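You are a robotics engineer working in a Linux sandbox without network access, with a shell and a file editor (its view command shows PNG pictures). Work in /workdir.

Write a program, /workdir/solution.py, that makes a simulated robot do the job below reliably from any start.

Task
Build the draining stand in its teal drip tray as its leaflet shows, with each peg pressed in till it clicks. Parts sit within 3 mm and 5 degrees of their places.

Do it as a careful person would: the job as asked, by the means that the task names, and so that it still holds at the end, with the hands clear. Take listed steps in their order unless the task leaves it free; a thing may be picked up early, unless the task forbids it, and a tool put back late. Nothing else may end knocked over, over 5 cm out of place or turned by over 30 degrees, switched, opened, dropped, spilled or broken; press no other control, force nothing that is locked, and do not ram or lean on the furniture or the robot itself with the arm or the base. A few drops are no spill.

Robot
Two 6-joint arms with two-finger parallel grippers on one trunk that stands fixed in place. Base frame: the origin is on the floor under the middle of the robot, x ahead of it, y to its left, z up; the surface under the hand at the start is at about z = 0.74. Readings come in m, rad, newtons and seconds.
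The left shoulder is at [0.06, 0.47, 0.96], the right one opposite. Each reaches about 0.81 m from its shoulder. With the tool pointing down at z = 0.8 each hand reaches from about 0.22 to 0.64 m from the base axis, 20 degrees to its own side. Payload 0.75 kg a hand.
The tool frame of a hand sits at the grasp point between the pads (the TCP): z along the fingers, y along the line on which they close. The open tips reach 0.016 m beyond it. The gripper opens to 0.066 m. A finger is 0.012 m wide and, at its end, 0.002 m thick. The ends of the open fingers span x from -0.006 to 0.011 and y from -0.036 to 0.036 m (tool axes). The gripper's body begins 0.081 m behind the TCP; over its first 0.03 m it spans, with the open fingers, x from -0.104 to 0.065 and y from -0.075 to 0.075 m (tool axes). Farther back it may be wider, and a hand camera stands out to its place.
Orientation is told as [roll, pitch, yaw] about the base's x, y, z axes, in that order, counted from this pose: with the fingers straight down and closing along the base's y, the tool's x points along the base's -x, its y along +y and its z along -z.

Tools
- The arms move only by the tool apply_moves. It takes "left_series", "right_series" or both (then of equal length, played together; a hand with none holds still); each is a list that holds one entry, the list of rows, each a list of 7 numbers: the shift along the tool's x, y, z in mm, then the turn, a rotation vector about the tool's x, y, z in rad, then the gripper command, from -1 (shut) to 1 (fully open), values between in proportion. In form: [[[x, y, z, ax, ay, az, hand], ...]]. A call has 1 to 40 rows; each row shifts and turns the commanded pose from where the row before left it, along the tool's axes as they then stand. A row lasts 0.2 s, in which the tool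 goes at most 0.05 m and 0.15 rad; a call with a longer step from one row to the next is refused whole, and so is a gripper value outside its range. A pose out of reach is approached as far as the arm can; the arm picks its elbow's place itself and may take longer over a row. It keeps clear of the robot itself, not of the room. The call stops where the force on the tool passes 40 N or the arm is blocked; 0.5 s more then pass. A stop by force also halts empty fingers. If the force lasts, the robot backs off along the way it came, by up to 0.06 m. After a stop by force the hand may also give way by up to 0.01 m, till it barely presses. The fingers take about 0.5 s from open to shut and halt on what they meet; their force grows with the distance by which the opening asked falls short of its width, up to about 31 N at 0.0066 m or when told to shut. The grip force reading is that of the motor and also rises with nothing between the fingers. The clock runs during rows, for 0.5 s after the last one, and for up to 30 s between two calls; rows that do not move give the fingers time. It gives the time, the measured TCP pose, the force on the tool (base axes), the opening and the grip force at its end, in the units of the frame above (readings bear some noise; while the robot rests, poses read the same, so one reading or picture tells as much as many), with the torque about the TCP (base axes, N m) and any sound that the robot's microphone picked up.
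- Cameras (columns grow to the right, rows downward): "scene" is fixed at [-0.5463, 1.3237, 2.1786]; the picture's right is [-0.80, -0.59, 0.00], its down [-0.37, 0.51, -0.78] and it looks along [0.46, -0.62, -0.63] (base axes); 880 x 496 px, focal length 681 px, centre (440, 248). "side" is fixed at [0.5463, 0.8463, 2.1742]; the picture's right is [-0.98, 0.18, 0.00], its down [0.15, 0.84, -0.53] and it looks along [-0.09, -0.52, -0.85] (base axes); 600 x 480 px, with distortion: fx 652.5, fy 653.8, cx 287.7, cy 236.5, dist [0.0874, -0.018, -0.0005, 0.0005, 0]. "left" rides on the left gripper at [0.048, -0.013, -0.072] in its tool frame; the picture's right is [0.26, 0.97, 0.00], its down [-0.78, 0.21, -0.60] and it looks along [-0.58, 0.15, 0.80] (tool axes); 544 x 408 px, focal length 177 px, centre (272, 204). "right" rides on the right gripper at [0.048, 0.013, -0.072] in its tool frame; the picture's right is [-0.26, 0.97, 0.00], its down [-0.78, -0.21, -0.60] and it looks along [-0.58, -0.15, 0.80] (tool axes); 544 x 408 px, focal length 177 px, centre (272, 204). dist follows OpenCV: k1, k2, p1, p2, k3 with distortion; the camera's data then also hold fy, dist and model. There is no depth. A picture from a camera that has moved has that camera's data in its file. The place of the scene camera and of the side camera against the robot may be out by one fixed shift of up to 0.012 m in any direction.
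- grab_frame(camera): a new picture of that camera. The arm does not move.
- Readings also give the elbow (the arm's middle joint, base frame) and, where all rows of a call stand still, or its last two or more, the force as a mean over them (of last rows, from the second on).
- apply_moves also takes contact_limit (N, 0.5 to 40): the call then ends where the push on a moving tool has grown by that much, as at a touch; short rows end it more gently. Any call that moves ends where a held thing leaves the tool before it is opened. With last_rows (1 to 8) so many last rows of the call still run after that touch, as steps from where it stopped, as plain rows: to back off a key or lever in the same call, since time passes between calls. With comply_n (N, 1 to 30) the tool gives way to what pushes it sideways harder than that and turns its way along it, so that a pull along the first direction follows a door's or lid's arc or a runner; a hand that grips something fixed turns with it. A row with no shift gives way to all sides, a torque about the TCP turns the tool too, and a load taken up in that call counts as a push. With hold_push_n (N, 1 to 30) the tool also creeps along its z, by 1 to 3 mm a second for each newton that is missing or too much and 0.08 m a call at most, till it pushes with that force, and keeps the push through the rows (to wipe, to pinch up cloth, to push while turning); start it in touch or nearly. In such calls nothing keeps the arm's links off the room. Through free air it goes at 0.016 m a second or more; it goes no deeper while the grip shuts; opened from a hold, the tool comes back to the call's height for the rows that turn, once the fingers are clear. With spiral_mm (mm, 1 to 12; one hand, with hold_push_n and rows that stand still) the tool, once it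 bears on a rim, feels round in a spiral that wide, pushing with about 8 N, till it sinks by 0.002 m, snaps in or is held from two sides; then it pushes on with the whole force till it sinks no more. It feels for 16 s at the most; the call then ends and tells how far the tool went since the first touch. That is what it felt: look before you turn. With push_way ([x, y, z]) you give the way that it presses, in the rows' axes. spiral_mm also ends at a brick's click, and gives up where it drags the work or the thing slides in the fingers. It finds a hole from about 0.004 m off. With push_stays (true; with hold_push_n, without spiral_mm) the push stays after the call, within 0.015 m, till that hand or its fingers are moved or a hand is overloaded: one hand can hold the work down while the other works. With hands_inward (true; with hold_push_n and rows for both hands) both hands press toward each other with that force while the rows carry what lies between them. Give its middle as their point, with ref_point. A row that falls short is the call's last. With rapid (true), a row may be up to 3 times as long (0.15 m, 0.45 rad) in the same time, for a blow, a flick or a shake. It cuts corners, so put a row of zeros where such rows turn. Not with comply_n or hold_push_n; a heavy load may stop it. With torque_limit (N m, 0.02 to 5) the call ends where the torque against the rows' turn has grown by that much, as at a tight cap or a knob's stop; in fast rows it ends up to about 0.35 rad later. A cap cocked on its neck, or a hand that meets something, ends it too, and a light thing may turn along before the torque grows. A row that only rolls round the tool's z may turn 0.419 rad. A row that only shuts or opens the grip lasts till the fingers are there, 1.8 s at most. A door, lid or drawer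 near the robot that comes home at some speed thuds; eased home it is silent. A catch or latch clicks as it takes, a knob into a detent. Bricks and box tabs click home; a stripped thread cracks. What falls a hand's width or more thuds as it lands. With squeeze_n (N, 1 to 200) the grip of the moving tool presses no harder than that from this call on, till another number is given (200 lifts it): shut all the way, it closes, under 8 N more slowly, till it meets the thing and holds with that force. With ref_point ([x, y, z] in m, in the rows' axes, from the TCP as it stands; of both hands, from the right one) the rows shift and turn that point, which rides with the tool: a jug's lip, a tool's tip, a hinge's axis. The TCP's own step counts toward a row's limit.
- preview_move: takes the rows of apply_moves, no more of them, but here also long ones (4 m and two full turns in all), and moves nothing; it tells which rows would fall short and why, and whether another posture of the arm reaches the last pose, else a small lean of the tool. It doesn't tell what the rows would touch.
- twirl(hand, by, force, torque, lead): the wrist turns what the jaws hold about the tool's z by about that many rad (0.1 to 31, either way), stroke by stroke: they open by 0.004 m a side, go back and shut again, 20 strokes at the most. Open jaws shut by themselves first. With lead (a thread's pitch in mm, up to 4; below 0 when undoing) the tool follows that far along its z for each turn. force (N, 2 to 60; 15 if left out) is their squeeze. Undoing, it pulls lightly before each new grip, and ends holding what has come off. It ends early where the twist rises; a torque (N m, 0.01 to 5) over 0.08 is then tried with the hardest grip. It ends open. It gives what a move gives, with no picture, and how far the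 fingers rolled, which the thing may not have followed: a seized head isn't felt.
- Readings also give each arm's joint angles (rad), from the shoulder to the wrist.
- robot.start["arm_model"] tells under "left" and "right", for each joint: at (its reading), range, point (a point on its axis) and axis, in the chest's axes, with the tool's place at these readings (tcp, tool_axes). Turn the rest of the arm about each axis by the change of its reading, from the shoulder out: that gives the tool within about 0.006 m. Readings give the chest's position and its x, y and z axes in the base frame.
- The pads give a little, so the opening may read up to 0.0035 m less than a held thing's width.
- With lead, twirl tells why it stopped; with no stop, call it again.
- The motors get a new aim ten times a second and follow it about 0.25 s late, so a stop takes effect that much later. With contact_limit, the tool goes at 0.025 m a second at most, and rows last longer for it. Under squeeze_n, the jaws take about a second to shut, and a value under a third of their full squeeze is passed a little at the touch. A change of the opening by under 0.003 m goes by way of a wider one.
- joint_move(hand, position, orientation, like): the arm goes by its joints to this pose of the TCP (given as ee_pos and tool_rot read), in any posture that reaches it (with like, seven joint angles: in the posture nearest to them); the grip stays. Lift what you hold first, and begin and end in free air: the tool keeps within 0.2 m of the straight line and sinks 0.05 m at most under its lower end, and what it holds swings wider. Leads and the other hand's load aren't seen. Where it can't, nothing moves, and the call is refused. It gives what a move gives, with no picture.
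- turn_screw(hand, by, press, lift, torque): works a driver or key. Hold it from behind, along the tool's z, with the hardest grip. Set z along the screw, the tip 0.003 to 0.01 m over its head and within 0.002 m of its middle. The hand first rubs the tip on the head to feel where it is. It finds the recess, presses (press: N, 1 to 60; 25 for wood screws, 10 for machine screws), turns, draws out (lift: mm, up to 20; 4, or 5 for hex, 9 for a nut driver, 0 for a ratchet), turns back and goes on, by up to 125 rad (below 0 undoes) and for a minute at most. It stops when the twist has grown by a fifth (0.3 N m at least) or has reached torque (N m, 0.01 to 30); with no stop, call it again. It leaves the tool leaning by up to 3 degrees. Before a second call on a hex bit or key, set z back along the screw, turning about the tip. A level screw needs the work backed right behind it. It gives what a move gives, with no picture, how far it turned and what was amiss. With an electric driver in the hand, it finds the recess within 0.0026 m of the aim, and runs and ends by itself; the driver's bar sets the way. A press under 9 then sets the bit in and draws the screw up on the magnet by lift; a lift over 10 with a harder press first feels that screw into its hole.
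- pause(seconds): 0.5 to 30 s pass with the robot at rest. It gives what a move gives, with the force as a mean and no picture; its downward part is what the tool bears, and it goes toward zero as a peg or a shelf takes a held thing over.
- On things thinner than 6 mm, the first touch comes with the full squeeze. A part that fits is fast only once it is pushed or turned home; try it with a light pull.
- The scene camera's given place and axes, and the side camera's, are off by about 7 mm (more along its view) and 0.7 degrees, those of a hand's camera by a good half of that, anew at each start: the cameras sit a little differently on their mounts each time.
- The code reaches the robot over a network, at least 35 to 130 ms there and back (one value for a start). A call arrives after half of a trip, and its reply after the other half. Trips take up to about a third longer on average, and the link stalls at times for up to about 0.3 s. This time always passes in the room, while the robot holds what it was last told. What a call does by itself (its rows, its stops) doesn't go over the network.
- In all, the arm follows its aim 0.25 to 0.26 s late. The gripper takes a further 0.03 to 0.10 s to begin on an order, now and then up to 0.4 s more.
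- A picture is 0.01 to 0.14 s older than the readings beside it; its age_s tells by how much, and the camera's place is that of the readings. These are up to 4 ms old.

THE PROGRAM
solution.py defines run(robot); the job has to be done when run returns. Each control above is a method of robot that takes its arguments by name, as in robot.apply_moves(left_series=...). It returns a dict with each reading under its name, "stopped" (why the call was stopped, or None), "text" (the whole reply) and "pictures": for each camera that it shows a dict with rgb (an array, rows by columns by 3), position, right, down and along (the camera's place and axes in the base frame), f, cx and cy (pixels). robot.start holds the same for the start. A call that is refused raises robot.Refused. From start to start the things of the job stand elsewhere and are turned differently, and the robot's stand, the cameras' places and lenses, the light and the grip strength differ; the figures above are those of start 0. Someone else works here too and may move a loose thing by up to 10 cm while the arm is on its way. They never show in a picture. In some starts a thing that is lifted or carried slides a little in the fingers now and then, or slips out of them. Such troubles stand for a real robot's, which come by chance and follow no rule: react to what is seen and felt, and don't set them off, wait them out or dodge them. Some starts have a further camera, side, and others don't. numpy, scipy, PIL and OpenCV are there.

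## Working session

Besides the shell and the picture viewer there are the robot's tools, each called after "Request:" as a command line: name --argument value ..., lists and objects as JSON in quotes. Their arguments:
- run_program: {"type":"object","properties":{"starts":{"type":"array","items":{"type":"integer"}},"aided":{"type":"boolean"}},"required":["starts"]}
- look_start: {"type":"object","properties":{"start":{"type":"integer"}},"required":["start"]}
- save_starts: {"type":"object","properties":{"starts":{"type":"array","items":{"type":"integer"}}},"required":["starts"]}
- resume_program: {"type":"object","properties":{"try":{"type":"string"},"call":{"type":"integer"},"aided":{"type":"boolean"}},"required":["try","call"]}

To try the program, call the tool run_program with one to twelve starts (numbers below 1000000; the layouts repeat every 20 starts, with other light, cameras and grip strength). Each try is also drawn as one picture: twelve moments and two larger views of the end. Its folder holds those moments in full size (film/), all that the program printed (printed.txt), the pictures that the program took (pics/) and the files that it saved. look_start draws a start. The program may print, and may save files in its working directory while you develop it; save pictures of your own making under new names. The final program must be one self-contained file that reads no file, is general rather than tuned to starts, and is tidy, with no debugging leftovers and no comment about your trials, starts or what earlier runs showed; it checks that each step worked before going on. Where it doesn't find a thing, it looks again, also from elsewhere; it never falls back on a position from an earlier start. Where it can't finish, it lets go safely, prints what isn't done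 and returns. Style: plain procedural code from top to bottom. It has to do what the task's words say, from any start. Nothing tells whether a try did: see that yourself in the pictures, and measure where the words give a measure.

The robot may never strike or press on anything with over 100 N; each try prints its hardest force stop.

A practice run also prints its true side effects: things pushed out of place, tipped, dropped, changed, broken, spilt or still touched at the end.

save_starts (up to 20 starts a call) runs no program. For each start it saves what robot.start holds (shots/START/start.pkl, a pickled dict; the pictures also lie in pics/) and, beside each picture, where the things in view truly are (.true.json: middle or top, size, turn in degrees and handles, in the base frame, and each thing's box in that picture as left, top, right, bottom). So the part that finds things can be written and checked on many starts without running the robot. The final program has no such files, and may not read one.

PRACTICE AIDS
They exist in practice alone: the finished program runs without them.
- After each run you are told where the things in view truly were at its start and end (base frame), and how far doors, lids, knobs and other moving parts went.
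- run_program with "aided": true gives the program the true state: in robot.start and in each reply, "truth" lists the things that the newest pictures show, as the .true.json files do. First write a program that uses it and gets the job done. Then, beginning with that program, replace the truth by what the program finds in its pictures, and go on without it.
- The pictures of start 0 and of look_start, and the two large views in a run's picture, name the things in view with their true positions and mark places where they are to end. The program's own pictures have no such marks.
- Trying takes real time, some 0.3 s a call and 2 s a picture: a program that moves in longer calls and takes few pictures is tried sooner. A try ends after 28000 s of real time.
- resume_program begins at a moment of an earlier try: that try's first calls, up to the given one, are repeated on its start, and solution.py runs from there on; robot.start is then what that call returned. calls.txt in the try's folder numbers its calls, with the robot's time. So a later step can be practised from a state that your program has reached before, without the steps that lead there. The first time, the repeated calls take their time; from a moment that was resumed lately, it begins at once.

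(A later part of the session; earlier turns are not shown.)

```bash
cd /workdir && ls && cat build.sh && wc -l src/*.py rec.py
```

```text
an2.py
an3.py
an4.py
an5.py
an6.py
an7.py
ba.py
base.py
build.sh
cl.py
dev.py
e1.py
e10.py
e11.py
e12.py
e13.py
e14.py
e15.py
e2.py
e3.py
e4.py
e5.py
e6.py
e7.py
e8.py
e9.py
ed.py
exp1.py
exp2.py
exp3.py
exp4.py
exp5.py
exp6.py
fake.py
jm.py
jm2.py
jm3.py
kfit.py
lst.py
m1.txt
m2.txt
mock.py
mon.txt
mont.py
o1.txt
o2.txt
ortho.py
pics
plot.py
raw.py
rec.py
resume.py
runs
sfm.py
sh.py
shots
solution.py
src
src_ctx6
src_ctx7
src_ctx8
src_ctx9
src_old
start0
t1.py
t10.py
t11.py
t12.py
t13.py
t14.py
t15.py
t16.py
t17.py
t18.py
t19.py
t2.py
t20.py
t3.py
t30.py
t31.py
t32.py
t33.py
t34.py
t35.py
t36.py
t37.py
t38.py
t39.py
t4.py
t40.py
t41.py
t42.py
t43.py
t44.py
t45.py
t46.py
t47.py
t48.py
t49.py
t5.py
t50.py
t51.py
t52.py
t53.py
t54.py
t55.py
t56.py
t57.py
t6.py
t7.py
t8.py
t9.py
v
#!/bin/bash
# build.sh [experiment file [run call]]: development build with recording; with run+call the state after that call is embedded
cd /workdir; cat src/p*.py $1 rec.py > solution.py
python3 - $2 $3 <<'PY'
import sys,pickle,base64
st=None
if len(sys.argv)>2:
    L=pickle.load(open(f'/workdir/runs/{sys.argv[1]}/log.pkl','rb'));st=base64.b64encode(L[int(sys.argv[2])+1][1]['blob']).decode()
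open('/workdir/solution.py','a').write('STATE = %r\n'%st)
PY
python3 -c "import ast;ast.parse(open('solution.py').read())"; wc -l solution.py
   212 src/p1_geometry.py
   328 src/p2_motion.py
   329 src/p3_vision.py
    91 src/p4_finding.py
   228 src/p5_parts.py
    92 src/p65_stand.py
   110 src/p6_looking.py
   173 src/p7_grips.py
   329 src/p8_handling.py
   221 src/p9_job.py
    47 rec.py
  2160 total
```

```bash
cd /workdir && cat src/p1_geometry.py src/p2_motion.py
```

```text
"""Builds the draining stand in its drip tray: bearers, plate rails, cup rail, long pegs, short pegs.

Both arms first measure their own errors on the tray's outline. Every part is then found by fitting
its edges in the hand cameras' pictures, looked at again before it is gripped and before it is set
down, and checked in its place afterwards. Lengths are in metres, poses are 4 x 4 matrices.
"""
from itertools import permutations

import cv2
import numpy as np
from scipy.spatial import cKDTree
from scipy.spatial.transform import Rotation

HANDS = ('left', 'right')
TABLE = 0.74
MAT = 0.008
WIDTH = 0.020
NOTCH = 0.021
TRAY_SIZE = np.array([0.290, 0.210, 0.014])
TRAY_CORNER = 0.012
TRAY_WALL = np.array([(-0.0003, 0.0135), (0.0, 0.0122), (-0.0022, 0.004)])
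TRAY_FLOOR = 0.0045
FENCE_TOP = 0.0124
POCKET_HALF = np.array([0.0132, 0.0932, 0])
POCKETS = (-0.105, 0.105)
LANES = (-0.062, 0.0, 0.062)
HOLE_RADIUS = 0.0045
BARS = {
    'bearer': dict(length=0.180, height=0.028, notches=LANES, depth=0.0087, notched=1, holes=()),
    'plate rail': dict(length=0.266, height=0.026, notches=POCKETS, depth=0.007, notched=-1,
                       holes=(-0.066, -0.022, 0.022, 0.066)),
    'cup rail': dict(length=0.266, height=0.026, notches=POCKETS, depth=0.007, notched=-1,
                     holes=(-0.050, 0.050)),
}
PEGS = {'long peg': 0.137, 'short peg': 0.087}
PEG_RADIUS = 0.0065
ROUNDING = 0.002
TENON = 0.012
TENON_RADIUS = 0.004
PEG_FOOT = TABLE + 0.010
DOWN = np.diag([-1.0, 1.0, -1.0])
UP = np.array([0.0, 0.0, 1.0])

ARMS = {}
WORLD = {}


# ---------------------------------------------------------------- poses (single or stacked)

def pose(position=(0, 0, 0), turn=np.eye(3)):
    T = np.zeros(np.broadcast_shapes(np.shape(position)[:-1], turn.shape[:-2]) + (4, 4))
    T[..., :3, :3], T[..., :3, 3], T[..., 3, 3] = turn, position, 1
    return T


def spin(axis, angles):
    """Rotations about the x, y or z axis (0, 1 or 2)."""
    i, j = (axis + 1) % 3, (axis + 2) % 3
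    R = np.zeros(np.shape(angles) + (3, 3))
    R[..., axis, axis], R[..., i, i], R[..., j, j] = 1, np.cos(angles), np.cos(angles)
    R[..., j, i], R[..., i, j] = np.sin(angles), -np.sin(angles)
    return R


def rotation(vector):
    return Rotation.from_rotvec(vector).as_matrix()


def rotation_vector(R):
    return Rotation.from_matrix(R).as_rotvec()


def inverse(T):
    back = np.swapaxes(T[..., :3, :3], -1, -2)
    return pose(-(back @ T[..., :3, 3:])[..., 0], back)


def difference(A, B):
    """Shift and turn that lead from A to B, in A's axes."""
    D = inverse(A) @ B
    return np.concatenate([D[..., :3, 3], rotation_vector(D[..., :3, :3])], -1)


def moved(T, step):
    step = np.array(step, float)
    return T @ pose(step[..., :3], rotation(step[..., 3:]))


def shifted(T, shift):
    return pose(shift) @ T


def carry(T, points):
    offset = T[..., :3, 3] if T.ndim == 2 else T[..., None, :3, 3]
    return np.asarray(points) @ np.swapaxes(T[..., :3, :3], -1, -2) + offset


def size(v):
    return np.linalg.norm(v, axis=-1)


def unit(v):
    return v / np.maximum(size(v), 1e-12)[..., None]


def heading(T):
    return np.arctan2(T[1, 0], T[0, 0])


def flat_pose(x, y, z, yaw):
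    return pose((x, y, z), spin(2, yaw))


# ---------------------------------------------------------------- arms

JOINT_AXES = (2, 1, 1, 0, 1, 0)
TOOL_IN_WRIST = spin(1, np.pi / 2)
EASY_RANGE = np.array([(-1.5, 1.5), (-2.6, -0.2), (0.36, 2.5), (-2.2, 2.2), (0.3, 1.85), (-2.95, 2.95)])
NO_ERRORS = np.zeros(17)
DEAD_BAND = (0.005, 0.0016, 0.0075, 0.003, 0.004, 0.006)
STIFFNESS = np.array([43, 265, 227, 10.4, 37, 10.4])


def new_arm(start, hand):
    """An arm's record. Its angles count from the arm stretched out ahead. 'errors' holds what the
    readings miss: the base's shift and turn, five joint offsets and the camera's shift and turn."""
    model, picture = start['arm_model'][hand], start['pictures'][hand]
    live = size(np.array(model['axis'])) > 0.5
    points = np.array(model['point'])[live]
    upper, fore, palm = size(np.diff([points[1], points[2], points[4], model['tcp']], axis=0))
    arm = dict(hand=hand, shoulder=points[1] + start['chest position'], lengths=(0, upper, fore, 0, 0, palm),
               errors=NO_ERRORS, grip=1.0, load=None, live=live, lens=lens_of(picture),
               mount=inverse(read_pose(start, hand)) @ camera_pose(picture),
               band=np.array(DEAD_BAND), doubt=np.tile(np.diag([0.005, 0.002]) ** 2, (6, 1, 1)))
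    q = joints_for(arm, pose(np.add(model['tcp'], start['chest position']), np.array(model['tool_axes']).T))
    arm['signs'] = np.sign((np.array(model['axis'])[live] * chain(arm, q)[1]).sum(1))
    arm['zeros'] = q - arm['signs'] * np.array(model['at'])[live]
    take_reading(arm, start)
    arm['aim'] = arm['q'] + lag(arm, arm['q'])[0]
    return arm


def read_pose(reply, hand):
    return pose(reply[hand + '_ee_pos'], Rotation.from_euler('xyz', reply[hand + '_tool_rot']).as_matrix() @ DOWN)


def camera_pose(picture):
    axes = np.array([picture[key] for key in ('right', 'down', 'along')]).T
    return pose(picture['position'], rotation(rotation_vector(axes)))


def lens_of(picture):
    return dict(shape=picture['rgb'].shape[:2], f=picture['f'], centre=np.array([picture['cx'], picture['cy']]) - 0.5)


def take_reading(arm, reply):
    """The joints' angles from the tool's pose, steadied by the coarser angles that are read directly."""
    hand = arm['hand']
    q = joints_for(arm, read_pose(reply, hand), NO_ERRORS)
    counted = arm['signs'] * np.array(reply[hand + '_joint angles'])[arm['live']] + arm['zeros']
    weighted = jacobian(arm, q) * np.repeat([12.0, 2.0], 3)[:, None]
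    q = q + np.linalg.solve(weighted.T @ weighted + np.eye(6), np.clip(counted - q, -0.01, 0.01))
    arm.update(q=q, opening=reply[hand + '_grip_width'], force=np.array(reply[hand + '_force']))


def chain(arm, q, errors=None):
    """The tool's pose at joint readings q, with each joint's axis and a point on it."""
    errors = arm['errors'] if errors is None else errors
    q = q + np.r_[0, errors[6:11]]
    R = np.broadcast_to(rotation(errors[3:6]), q.shape[:-1] + (3, 3))
    point = np.broadcast_to(arm['shoulder'] + errors[:3], q.shape[:-1] + (3,))
    axes, points = [], []
    for i, axis in enumerate(JOINT_AXES):
        axes.append(R[..., axis])
        points.append(point)
        R = R @ spin(axis, q[..., i])
        point = point + arm['lengths'][i] * R[..., 0]
    return pose(point, R @ TOOL_IN_WRIST), np.stack(axes, -2), np.stack(points, -2)


def tool_pose(arm, q=None, errors=None):
    return chain(arm, arm['q'] if q is None else q, errors)[0]


def jacobian(arm, q, point=(0, 0, 0)):
    """How each joint shifts a point of the tool and turns the tool, in the base's axes."""
    tool, axes, pivots = chain(arm, q)
    return np.c_[np.cross(axes, carry(tool, point) - pivots), axes].T


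def eye_in_tool(arm, errors=None):
    return moved(arm['mount'], (arm['errors'] if errors is None else errors)[11:])


def joints_for(arm, goal, errors=None):
    """The joint readings, elbow up and wrist bent, that put the tool at the goal if it is in reach."""
    errors = arm['errors'] if errors is None else errors
    _, upper, fore, _, _, palm = arm['lengths']
    goal = inverse(pose(arm['shoulder'] + errors[:3], rotation(errors[3:6]))) @ goal
    x, y, z = np.moveaxis(goal[..., :3, 3] - palm * goal[..., :3, 2], -1, 0)
    waist = np.arctan2(y, x)
    elbow = np.arccos(np.clip((x * x + y * y + z * z - upper ** 2 - fore ** 2) / (2 * upper * fore), -1, 1))
    shoulder = -np.arctan2(z, np.hypot(x, y)) - np.arctan2(fore * np.sin(elbow), upper + fore * np.cos(elbow))
    W = spin(1, -shoulder - elbow) @ spin(2, -waist) @ goal[..., :3, :3] @ TOOL_IN_WRIST.T
    wrist = (np.arctan2(W[..., 1, 0], -W[..., 2, 0]), np.arccos(np.clip(W[..., 0, 0], -1, 1)),
             np.arctan2(W[..., 0, 1], W[..., 0, 2]))
    return np.stack([waist, shoulder, elbow, *wrist], -1) - np.r_[0, errors[6:11]]


def room(q):
    """How far the joints are from the ends of their easy range; below zero outside it."""
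    return np.minimum(q - EASY_RANGE[:, 0], EASY_RANGE[:, 1] - q).min(-1)


# ---------------------------------------------------------------- keeping clear

def finger_points():
    """Points on the surface of the finger at +y, with its inner face at y = 0."""
    points = []
    for z, near, far, thick in FINGER_CUTS:
        across = np.linspace(near, far, 2 + int((far - near) / 0.011))
        points += [(x, thick, z) for x in across] + [(x, y, z) for x in (near, far) for y in (0, thick / 2)]
    return np.c_[points, np.zeros(len(points))]


FINGER_CUTS = np.array([(16, -4, 9, 3), (8, -6, 11, 5), (0, -8, 12, 10), (-10, -11, 14.5, 14.5),
                        (-20, -16, 16, 20), (-30, -19, 19, 23), (-40, -23, 23, 26.5), (-50, -26, 28, 27),
                        (-60, -22, 22, 30), (-70, -21, 21, 30)]) / 1000
FINGER = finger_points()
FINGER_BALLS = np.array([(2.5, 2, 10, 9), (1, 6, -5, 14), (0, 11, -25, 21), (0, 14, -50, 28)]) / 1000
PALM = np.array([(x, y, -85, 20) for x in (-22, 9) for y in range(-63, 64, 21)]
                + [(47, y, -82, 21) for y in (-13, 13)]
                + [(x, y, -107, 25) for x in (-50, -72, -94) for y in (-14, 14)]
                + [(0, 0, z, 45) for z in (-125, -160, -200)]) / 1000
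WIDEST = 0.066
AMPLE = 0.04


def hand_balls(opening, finger=FINGER):
    """The hand as balls (x, y, z, radius) in its own axes."""
    finger = finger + (0, opening / 2, 0, 0)
    return np.vstack([finger, finger * (1, -1, 1, 1), PALM])


def load_balls(kind, hold):
    """A held part as balls along its length."""
    low, high = SHAPES[kind]['bounds']
    axis = np.eye(3)[np.argmax(high - low)]
    radius = PEG_RADIUS if kind in PEGS else 0.016
    line = (low + high) / 2 + np.linspace(-1, 1, 17)[:, None] * axis * ((high - low).max() / 2 - radius / 2)
    return np.c_[carry(hold, line), np.full(len(line), radius)]


def arm_balls(arm, q, balls):
    """Centres and radii of the given balls of the hand and of balls along the arm."""
    tool, _, pivots = chain(arm, q)
    share = np.linspace(0.2, 1, 5)[:, None]
    links = [pivots[..., i:i + 1, :] * (1 - share) + pivots[..., i + 1:i + 2, :] * share for i in (1, 2)]
    return np.concatenate([carry(tool, balls[:, :3]), *links], -2), np.r_[balls[:, 3], np.full(10, 0.05)]


def ball_gaps(centres, radii, other_centres, other_radii):
    squares = ((centres ** 2).sum(-1)[..., :, None] + (other_centres ** 2).sum(-1)[..., None, :]
               - 2 * centres @ np.swapaxes(other_centres, -1, -2))
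    return (np.sqrt(np.maximum(squares, 0)) - radii[:, None] - other_radii).min((-1, -2))


def box_gaps(thing, points):
    points, gaps = carry(inverse(thing['pose']), points), np.inf
    for low, high in SHAPES[thing['kind']]['solids']:
        beyond = np.abs(points - (low + high) / 2) - (high - low) / 2
        gaps = np.minimum(gaps, size(np.maximum(beyond, 0)) + np.minimum(beyond.max(-1), 0))
    return gaps


def corners(thing):
    low, high = SHAPES[thing['kind']]['bounds']
    return carry(thing['pose'], np.where(np.indices((2, 2, 2)).reshape(3, -1).T, high, low))


def room_gaps(tools, balls, things):
    """For each pose of the tool, the least distance of its balls from the table and the things."""
    centres, radii = carry(tools, balls[:, :3]), balls[:, 3]
    low, high = (centres - radii[:, None]).min(1), (centres + radii[:, None]).max(1)
    gaps = np.minimum((centres[..., 2] - radii - MAT * (radii > 0.018)).min(1) - TABLE, AMPLE)
    for thing in things:
        box = corners(thing)
        near = ((low < box.max(0) + AMPLE) & (high > box.min(0) - AMPLE)).all(1)
        if near.any():
            gaps[near] = np.minimum(gaps[near], (box_gaps(thing, centres[near]) - radii).min(1))
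    return gaps


def partner(arm):
    return ARMS[HANDS[1 - HANDS.index(arm['hand'])]]


def things_but(*excepted):
    return [thing for thing in WORLD['things'] if not any(thing is other for other in excepted)]


def clearance(arm, q):
    """For each posture, the least distance of the arm and its load from all else."""
    load = [load_balls(arm['load']['kind'], arm['hold'])] if arm['load'] else []
    gaps = room_gaps(tool_pose(arm, q), np.vstack([hand_balls(arm['opening']), *load]), things_but(arm['load']))
    other = partner(arm)
    own = arm_balls(arm, q, np.vstack([hand_balls(arm['opening'], FINGER_BALLS), *load]))
    between = ball_gaps(*own, *arm_balls(other, other['q'], hand_balls(other['opening'], FINGER_BALLS)))
    behind_elbow = 0.11 + (arm['lengths'][1] * np.cos(q[:, 1]) + 0.06 * np.sin(q[:, 1])) * np.abs(np.sin(q[:, 0]))
    return np.min([gaps, between, behind_elbow], 0)


def joint_line(start, goal):
    return np.linspace(start, goal, 2 + int(np.abs(goal - start).max() / 0.025))


def find_route(arm, goal):
    """The shortest of many routes by the joints that keeps clear, as its corners; or None."""
    start, chance = arm['q'], WORLD['chance']
    ends = np.array([start, goal])
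    end_gaps, end_places = clearance(arm, ends), tool_pose(arm, ends)[:, :3, 3]
    if end_gaps[1] < -0.004:
        return None
    raised = [ends - (0, rise, -rise * bend, 0, 0, 0) for rise in (0.1, 0.2, 0.35, 0.5) for bend in (0.0, 0.7)]
    routes = [[]] + [[via[0]] for via in raised] + [[via[1]] for via in raised] + raised
    for count in (1, 2):
        shares = np.sort(chance.uniform(0, 1, (120, count, 1)), axis=1)
        routes += list(start + shares * (goal - start) + chance.normal(
            (0, -0.3, 0.2, 0, 0, 0), (0.2, 0.2, 0.3, 0.3, 0.3, 0.5), (120, count, 6)))
    routes = [np.array([start, *vias, goal]) for vias in routes if all(room(via) > -0.02 for via in vias)]
    for route in sorted(routes, key=lambda r: size(np.diff(r, axis=0) * (1, 1, 0.7, 0.3, 0.3, 0.2)).sum()):
        path = np.vstack([joint_line(a, b) for a, b in zip(route, route[1:])])
        away = size(tool_pose(arm, path)[:, None, :3, 3] - end_places)
        needed = np.minimum((end_gaps - 0.004 + 0.15 * away).min(1), 0.028)
        if all((clearance(arm, path[part]) > needed[part]).all() for part in (slice(2, None, 5), slice(None))):
            return route
    return None


# ---------------------------------------------------------------- moving

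class Trouble(Exception):
    """A step did not work and has to be begun anew."""


RISE = 0.05
STRIDE = 0.003
SCATTER = np.array([0.0012, 0.0025, 0.005, 0.003, 0.004, 0.003])


def lag(arm, q):
    """The joints' sag under the arm's weight, and the half width of their friction's dead band."""
    _, upper, fore, _, _, palm = arm['lengths']
    tool = tool_pose(arm, q)
    upper, fore = upper * np.cos(q[..., 1]), fore * np.cos(q[..., 1] + q[..., 2])
    palm = palm * (tool[..., 0, 2] * np.cos(q[..., 0]) + tool[..., 1, 2] * np.sin(q[..., 0]))
    sag, band = np.zeros(q.shape), np.zeros(q.shape) + arm['band']
    sag[..., 1], sag[..., 2] = -0.055 * upper - 0.028 * fore - 0.020 * palm, -0.035 * fore
    band[..., 1] += 0.03 * (upper + 0.6 * fore + 0.3 * palm)
    return sag, band


def listen(reply):
    WORLD['click'] |= any(sound in reply.get('heard', '') for sound in ('snap', 'click'))
    return reply


def send(arm, steps):
    """Plays steps of the tool (shifts and turns) and takes the readings."""
    rows = np.c_[steps * (1000, 1000, 1000, 1, 1, 1), np.full(len(steps), arm['grip'])]
    reply = listen(WORLD['robot'].apply_moves(**{arm['hand'] + '_series': [rows.tolist()]}))
    for each in ARMS.values():
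        take_reading(each, reply)
        if each['load']:
            each['load']['pose'] = tool_pose(each) @ each['hold']
    hindrance = reply['stopped'] or next((key for key in reply if 'out of reach' in key), None)
    if hindrance:
        arm['aim'] = arm['q'].copy()
        arm['doubt'][:, 0, 0] += 0.008 ** 2
        raise Trouble('the %s arm was stopped: %s' % (arm['hand'], hindrance))


def lose(part):
    WORLD['things'] = things_but(part)
    WORLD['lost'].append(part)
    part.pop('slot', None)
    part.pop('sunk', None)


def feel_loads():
    for arm in ARMS.values():
        if arm['load'] and arm['opening'] < arm['width'] - 0.007:
            part, arm['load'] = arm['load'], None
            lose(part)
            raise Trouble('the %s has slipped out of the fingers' % part['kind'])


def play(arm, aims):
    """Sends the motors through a series of aims, one to a row."""
    poses = tool_pose(arm, np.vstack([arm['aim'], aims]), NO_ERRORS)
    steps = difference(poses[:-1], poses[1:])
    parts = np.ceil(np.maximum(size(steps[:, :3]) / 0.049, size(steps[:, 3:]) / 0.149) + 1e-9).astype(int)
    steps = np.repeat(steps / parts[:, None], parts, axis=0)
    for first in range(0, len(steps), 40):
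        send(arm, steps[first:first + 40])
    arm['aim'] = aims[-1].copy()
    feel_loads()


def follow(arm, path, pace):
    """Leads the arm along a path of postures with its aim ahead by the dead band, and ends with the aim in the
    band's middle, where the joints do not creep. pace is the longest step. Tells which way each joint went last."""
    steps = difference(tool_pose(arm, path[:-1]), tool_pose(arm, path[1:]))
    gone = np.r_[0, np.cumsum(np.maximum(size(steps[:, :3]), 0.3 * size(steps[:, 3:])) + 1e-9)]
    count = 2 + int(np.ceil(gone[-1] / pace))
    ease = np.cumsum(np.minimum(np.minimum(np.arange(count) + 1, count - np.arange(count)), 3))
    shares = np.r_[0, ease / ease[-1], 1, 1, 1]
    stations = np.array([np.interp(shares * gone[-1], gone, joint) for joint in path.T]).T
    ways, turned_at = [np.zeros(6)], path[0]
    for i, station in enumerate(stations[:-1]):
        ahead = stations[min(i + 2, count)] - turned_at
        ways.append(np.where(np.abs(ahead) > SCATTER / 2, np.sign(ahead), ways[-1]))
        turned_at = np.where((station - turned_at) * ways[-1] > 0, station, turned_at)
    sag, band = lag(arm, stations)
    play(arm, stations + sag + band * (ways[1:] + ways[:1]))
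    return ways[-1]


def move(arm, path, pace):
    """Follows a path through free air, and learns each joint's sag and dead band from how far it missed."""
    ways = follow(arm, path, pace)
    far = np.abs(path - path[0]).max()
    for joint in np.flatnonzero(ways):
        doubt = arm['doubt'][joint] + np.diag([0.0004 + min(0.01 * far, 0.004), min(0.002 * far, 0.0005)]) ** 2
        effect = np.array([1, ways[joint]])
        gain = doubt @ effect / (effect @ doubt @ effect + SCATTER[joint] ** 2)
        sag, band = gain * (path[-1, joint] - arm['q'][joint])
        arm['aim'][joint] -= sag
        arm['band'][joint] += band
        arm['doubt'][joint] = doubt - np.outer(gain, effect @ doubt)


def travel(arm, goal):
    route = find_route(arm, goal)
    if route is None:
        raise Trouble('the %s arm has no clear route' % arm['hand'])
    for corner in route[1:]:
        move(arm, joint_line(arm['q'], corner), 0.03 if arm['load'] else 0.04)


def straight(arm, goal):
    """The postures on the tool's straight way to the goal."""
    start = tool_pose(arm)
    way = difference(start, goal)
    path = joints_for(arm, moved(start, np.linspace(0, 1, 2 + int(size(way) / 0.012))[:, None] * way))
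    if room(path).min() < min(-0.1, room(path[0]) - 0.02) or np.abs(np.diff(path, axis=0)).max() > 0.3:
        raise Trouble('the way is beyond the %s arm' % arm['hand'])
    return path


def glide(arm, goal, pace=0.008):
    move(arm, straight(arm, goal), pace)


def set_grip(arm, opening):
    arm['grip'] = float(np.clip(2 * opening / WIDEST - 1, -1, 1))
    send(arm, np.zeros((4, 6)))


def bearing(arm):
    """The upward force on the tool, without the share that comes with the elbow's friction."""
    return arm['force'][2] - 0.15 * arm['force'][:2] @ (np.cos(arm['q'][0]), np.sin(arm['q'][0]))


def steering(J):
    """The wrist's steps that shift a point along x and y and turn it about the upright."""
    return np.vstack([np.zeros((3, 3)), np.linalg.inv(J[(0, 1, 5), 3:])])


def lower(arm, goal, point, swing):
    """Lowers a point of the tool toward its goal till it bears on something, and tells how high it then stands.
    The wrist steers and wiggles it: by swing[0] and swing[1] along the goal's x and y, by swing[2] about the upright."""
    rows = np.arange(1, 15 if any(swing) else 7)[:, None]
    fade = np.minimum(np.minimum(rows, len(rows) - rows) / 2, 1)
    aim, shortfall = None, -0.001
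    for _ in range(30):
        now, J = tool_pose(arm) @ point, jacobian(arm, arm['q'], point[:3, 3])
        way = np.kron(np.eye(2), now[:3, :3]) @ difference(now, goal)
        if shortfall > 0.004 and bearing(arm) > 2 or shortfall > 0.008 or way[2] > 0.004:
            break
        wrist, down, band = steering(J), np.linalg.solve(J, (0, 0, -STRIDE, 0, 0, 0)), lag(arm, arm['q'])[1]
        if aim is None:
            aim = arm['aim'] + band * np.clip(down / 0.002, -1, 1) * (np.arange(6) < 3)
        step = down + 0.6 * wrist @ np.clip(way[[0, 1, 5]], (-0.003, -0.003, -0.02), (0.003, 0.003, 0.02))
        phases = 2 * np.pi * (rows / (7.0, 5.3, 9.1) + WORLD['chance'].uniform(size=3))
        swings = np.sin(phases) * fade * swing @ (wrist @ spin(2, heading(goal))).T
        lead = band * np.clip(np.gradient(swings, axis=0) / 0.003, -1, 1) * (rows < len(rows))
        play(arm, aim + step * np.minimum(rows / (len(rows) - 2), 1) + swings + lead)
        aim = arm['aim']
        shortfall = max(0, 0.8 * shortfall + STRIDE - (now - tool_pose(arm) @ point)[2, 3])
    return -way[2]


def press(arm, point, spot, hardest):
    """Pushes a point of the tool down harder and harder till a click is heard, while the wrist steers it over a spot.
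    What does not give way is pushed only lightly. Tells how high above the spot the point has ended."""
    posture, start, steered = arm['q'].copy(), carry(tool_pose(arm), point), np.zeros(6)
    J = jacobian(arm, posture, point)
    sag, band = lag(arm, posture)
    per_newton = -J[2] / STIFFNESS * (1, 1, 1, 0.5, 0.5, 0.5)
    for force in range(7, hardest + 1, 3):
        now = carry(tool_pose(arm), point)
        note('  press', force, (now - spot) * 1000, 'F', bearing(arm), WORLD['click'])
        height = (now - spot)[2]
        if WORLD['click'] or size((now - spot)[:2]) > 0.012 or height < -0.005 or force > 13 and height > IN_HOLE:
            break
        steered += 0.6 * steering(J)[:, :2] @ np.clip((spot - now)[:2], -0.003, 0.003)
        sunk = np.linalg.solve(J, (0, 0, (now - start)[2], 0, 0, 0))
        aim = posture + sunk + sag + band * (np.arange(6) == 1) + force * per_newton + steered
        play(arm, np.vstack([(arm['aim'] + aim) / 2, np.tile(aim, (3, 1))]))
    height = (carry(tool_pose(arm), point) - spot)[2]
    ease_off(arm)
    return height


def ease_off(arm):
    play(arm, np.tile(arm['q'] + lag(arm, arm['q'])[0], (3, 1)))


def back_off(arm):
    """Takes the hand out of close quarters by the clearest of a few straight ways."""
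    tool, ways = tool_pose(arm), []
    inward = unit((arm['shoulder'] - tool[:3, 3]) * (1, 1, 0))
    for way in (UP, -tool[:3, 2], unit(UP - tool[:3, 2]), unit(2 * UP + inward), inward):
        path = joints_for(arm, shifted(tool, np.linspace(0, RISE, 11)[:, None] * way))
        if room(path).min() > min(-0.1, room(path[0]) - 0.02) and np.abs(np.diff(path, axis=0)).max() < 0.3:
            gaps = clearance(arm, path)
            ways.append((gaps.mean() + 4 * gaps[1:].min() + 0.004 * (way is UP), path))
    if ways and clearance(arm, arm['q'][None])[0] < 0.015:
        move(arm, max(ways, key=lambda way: way[0])[1], 0.008)
```

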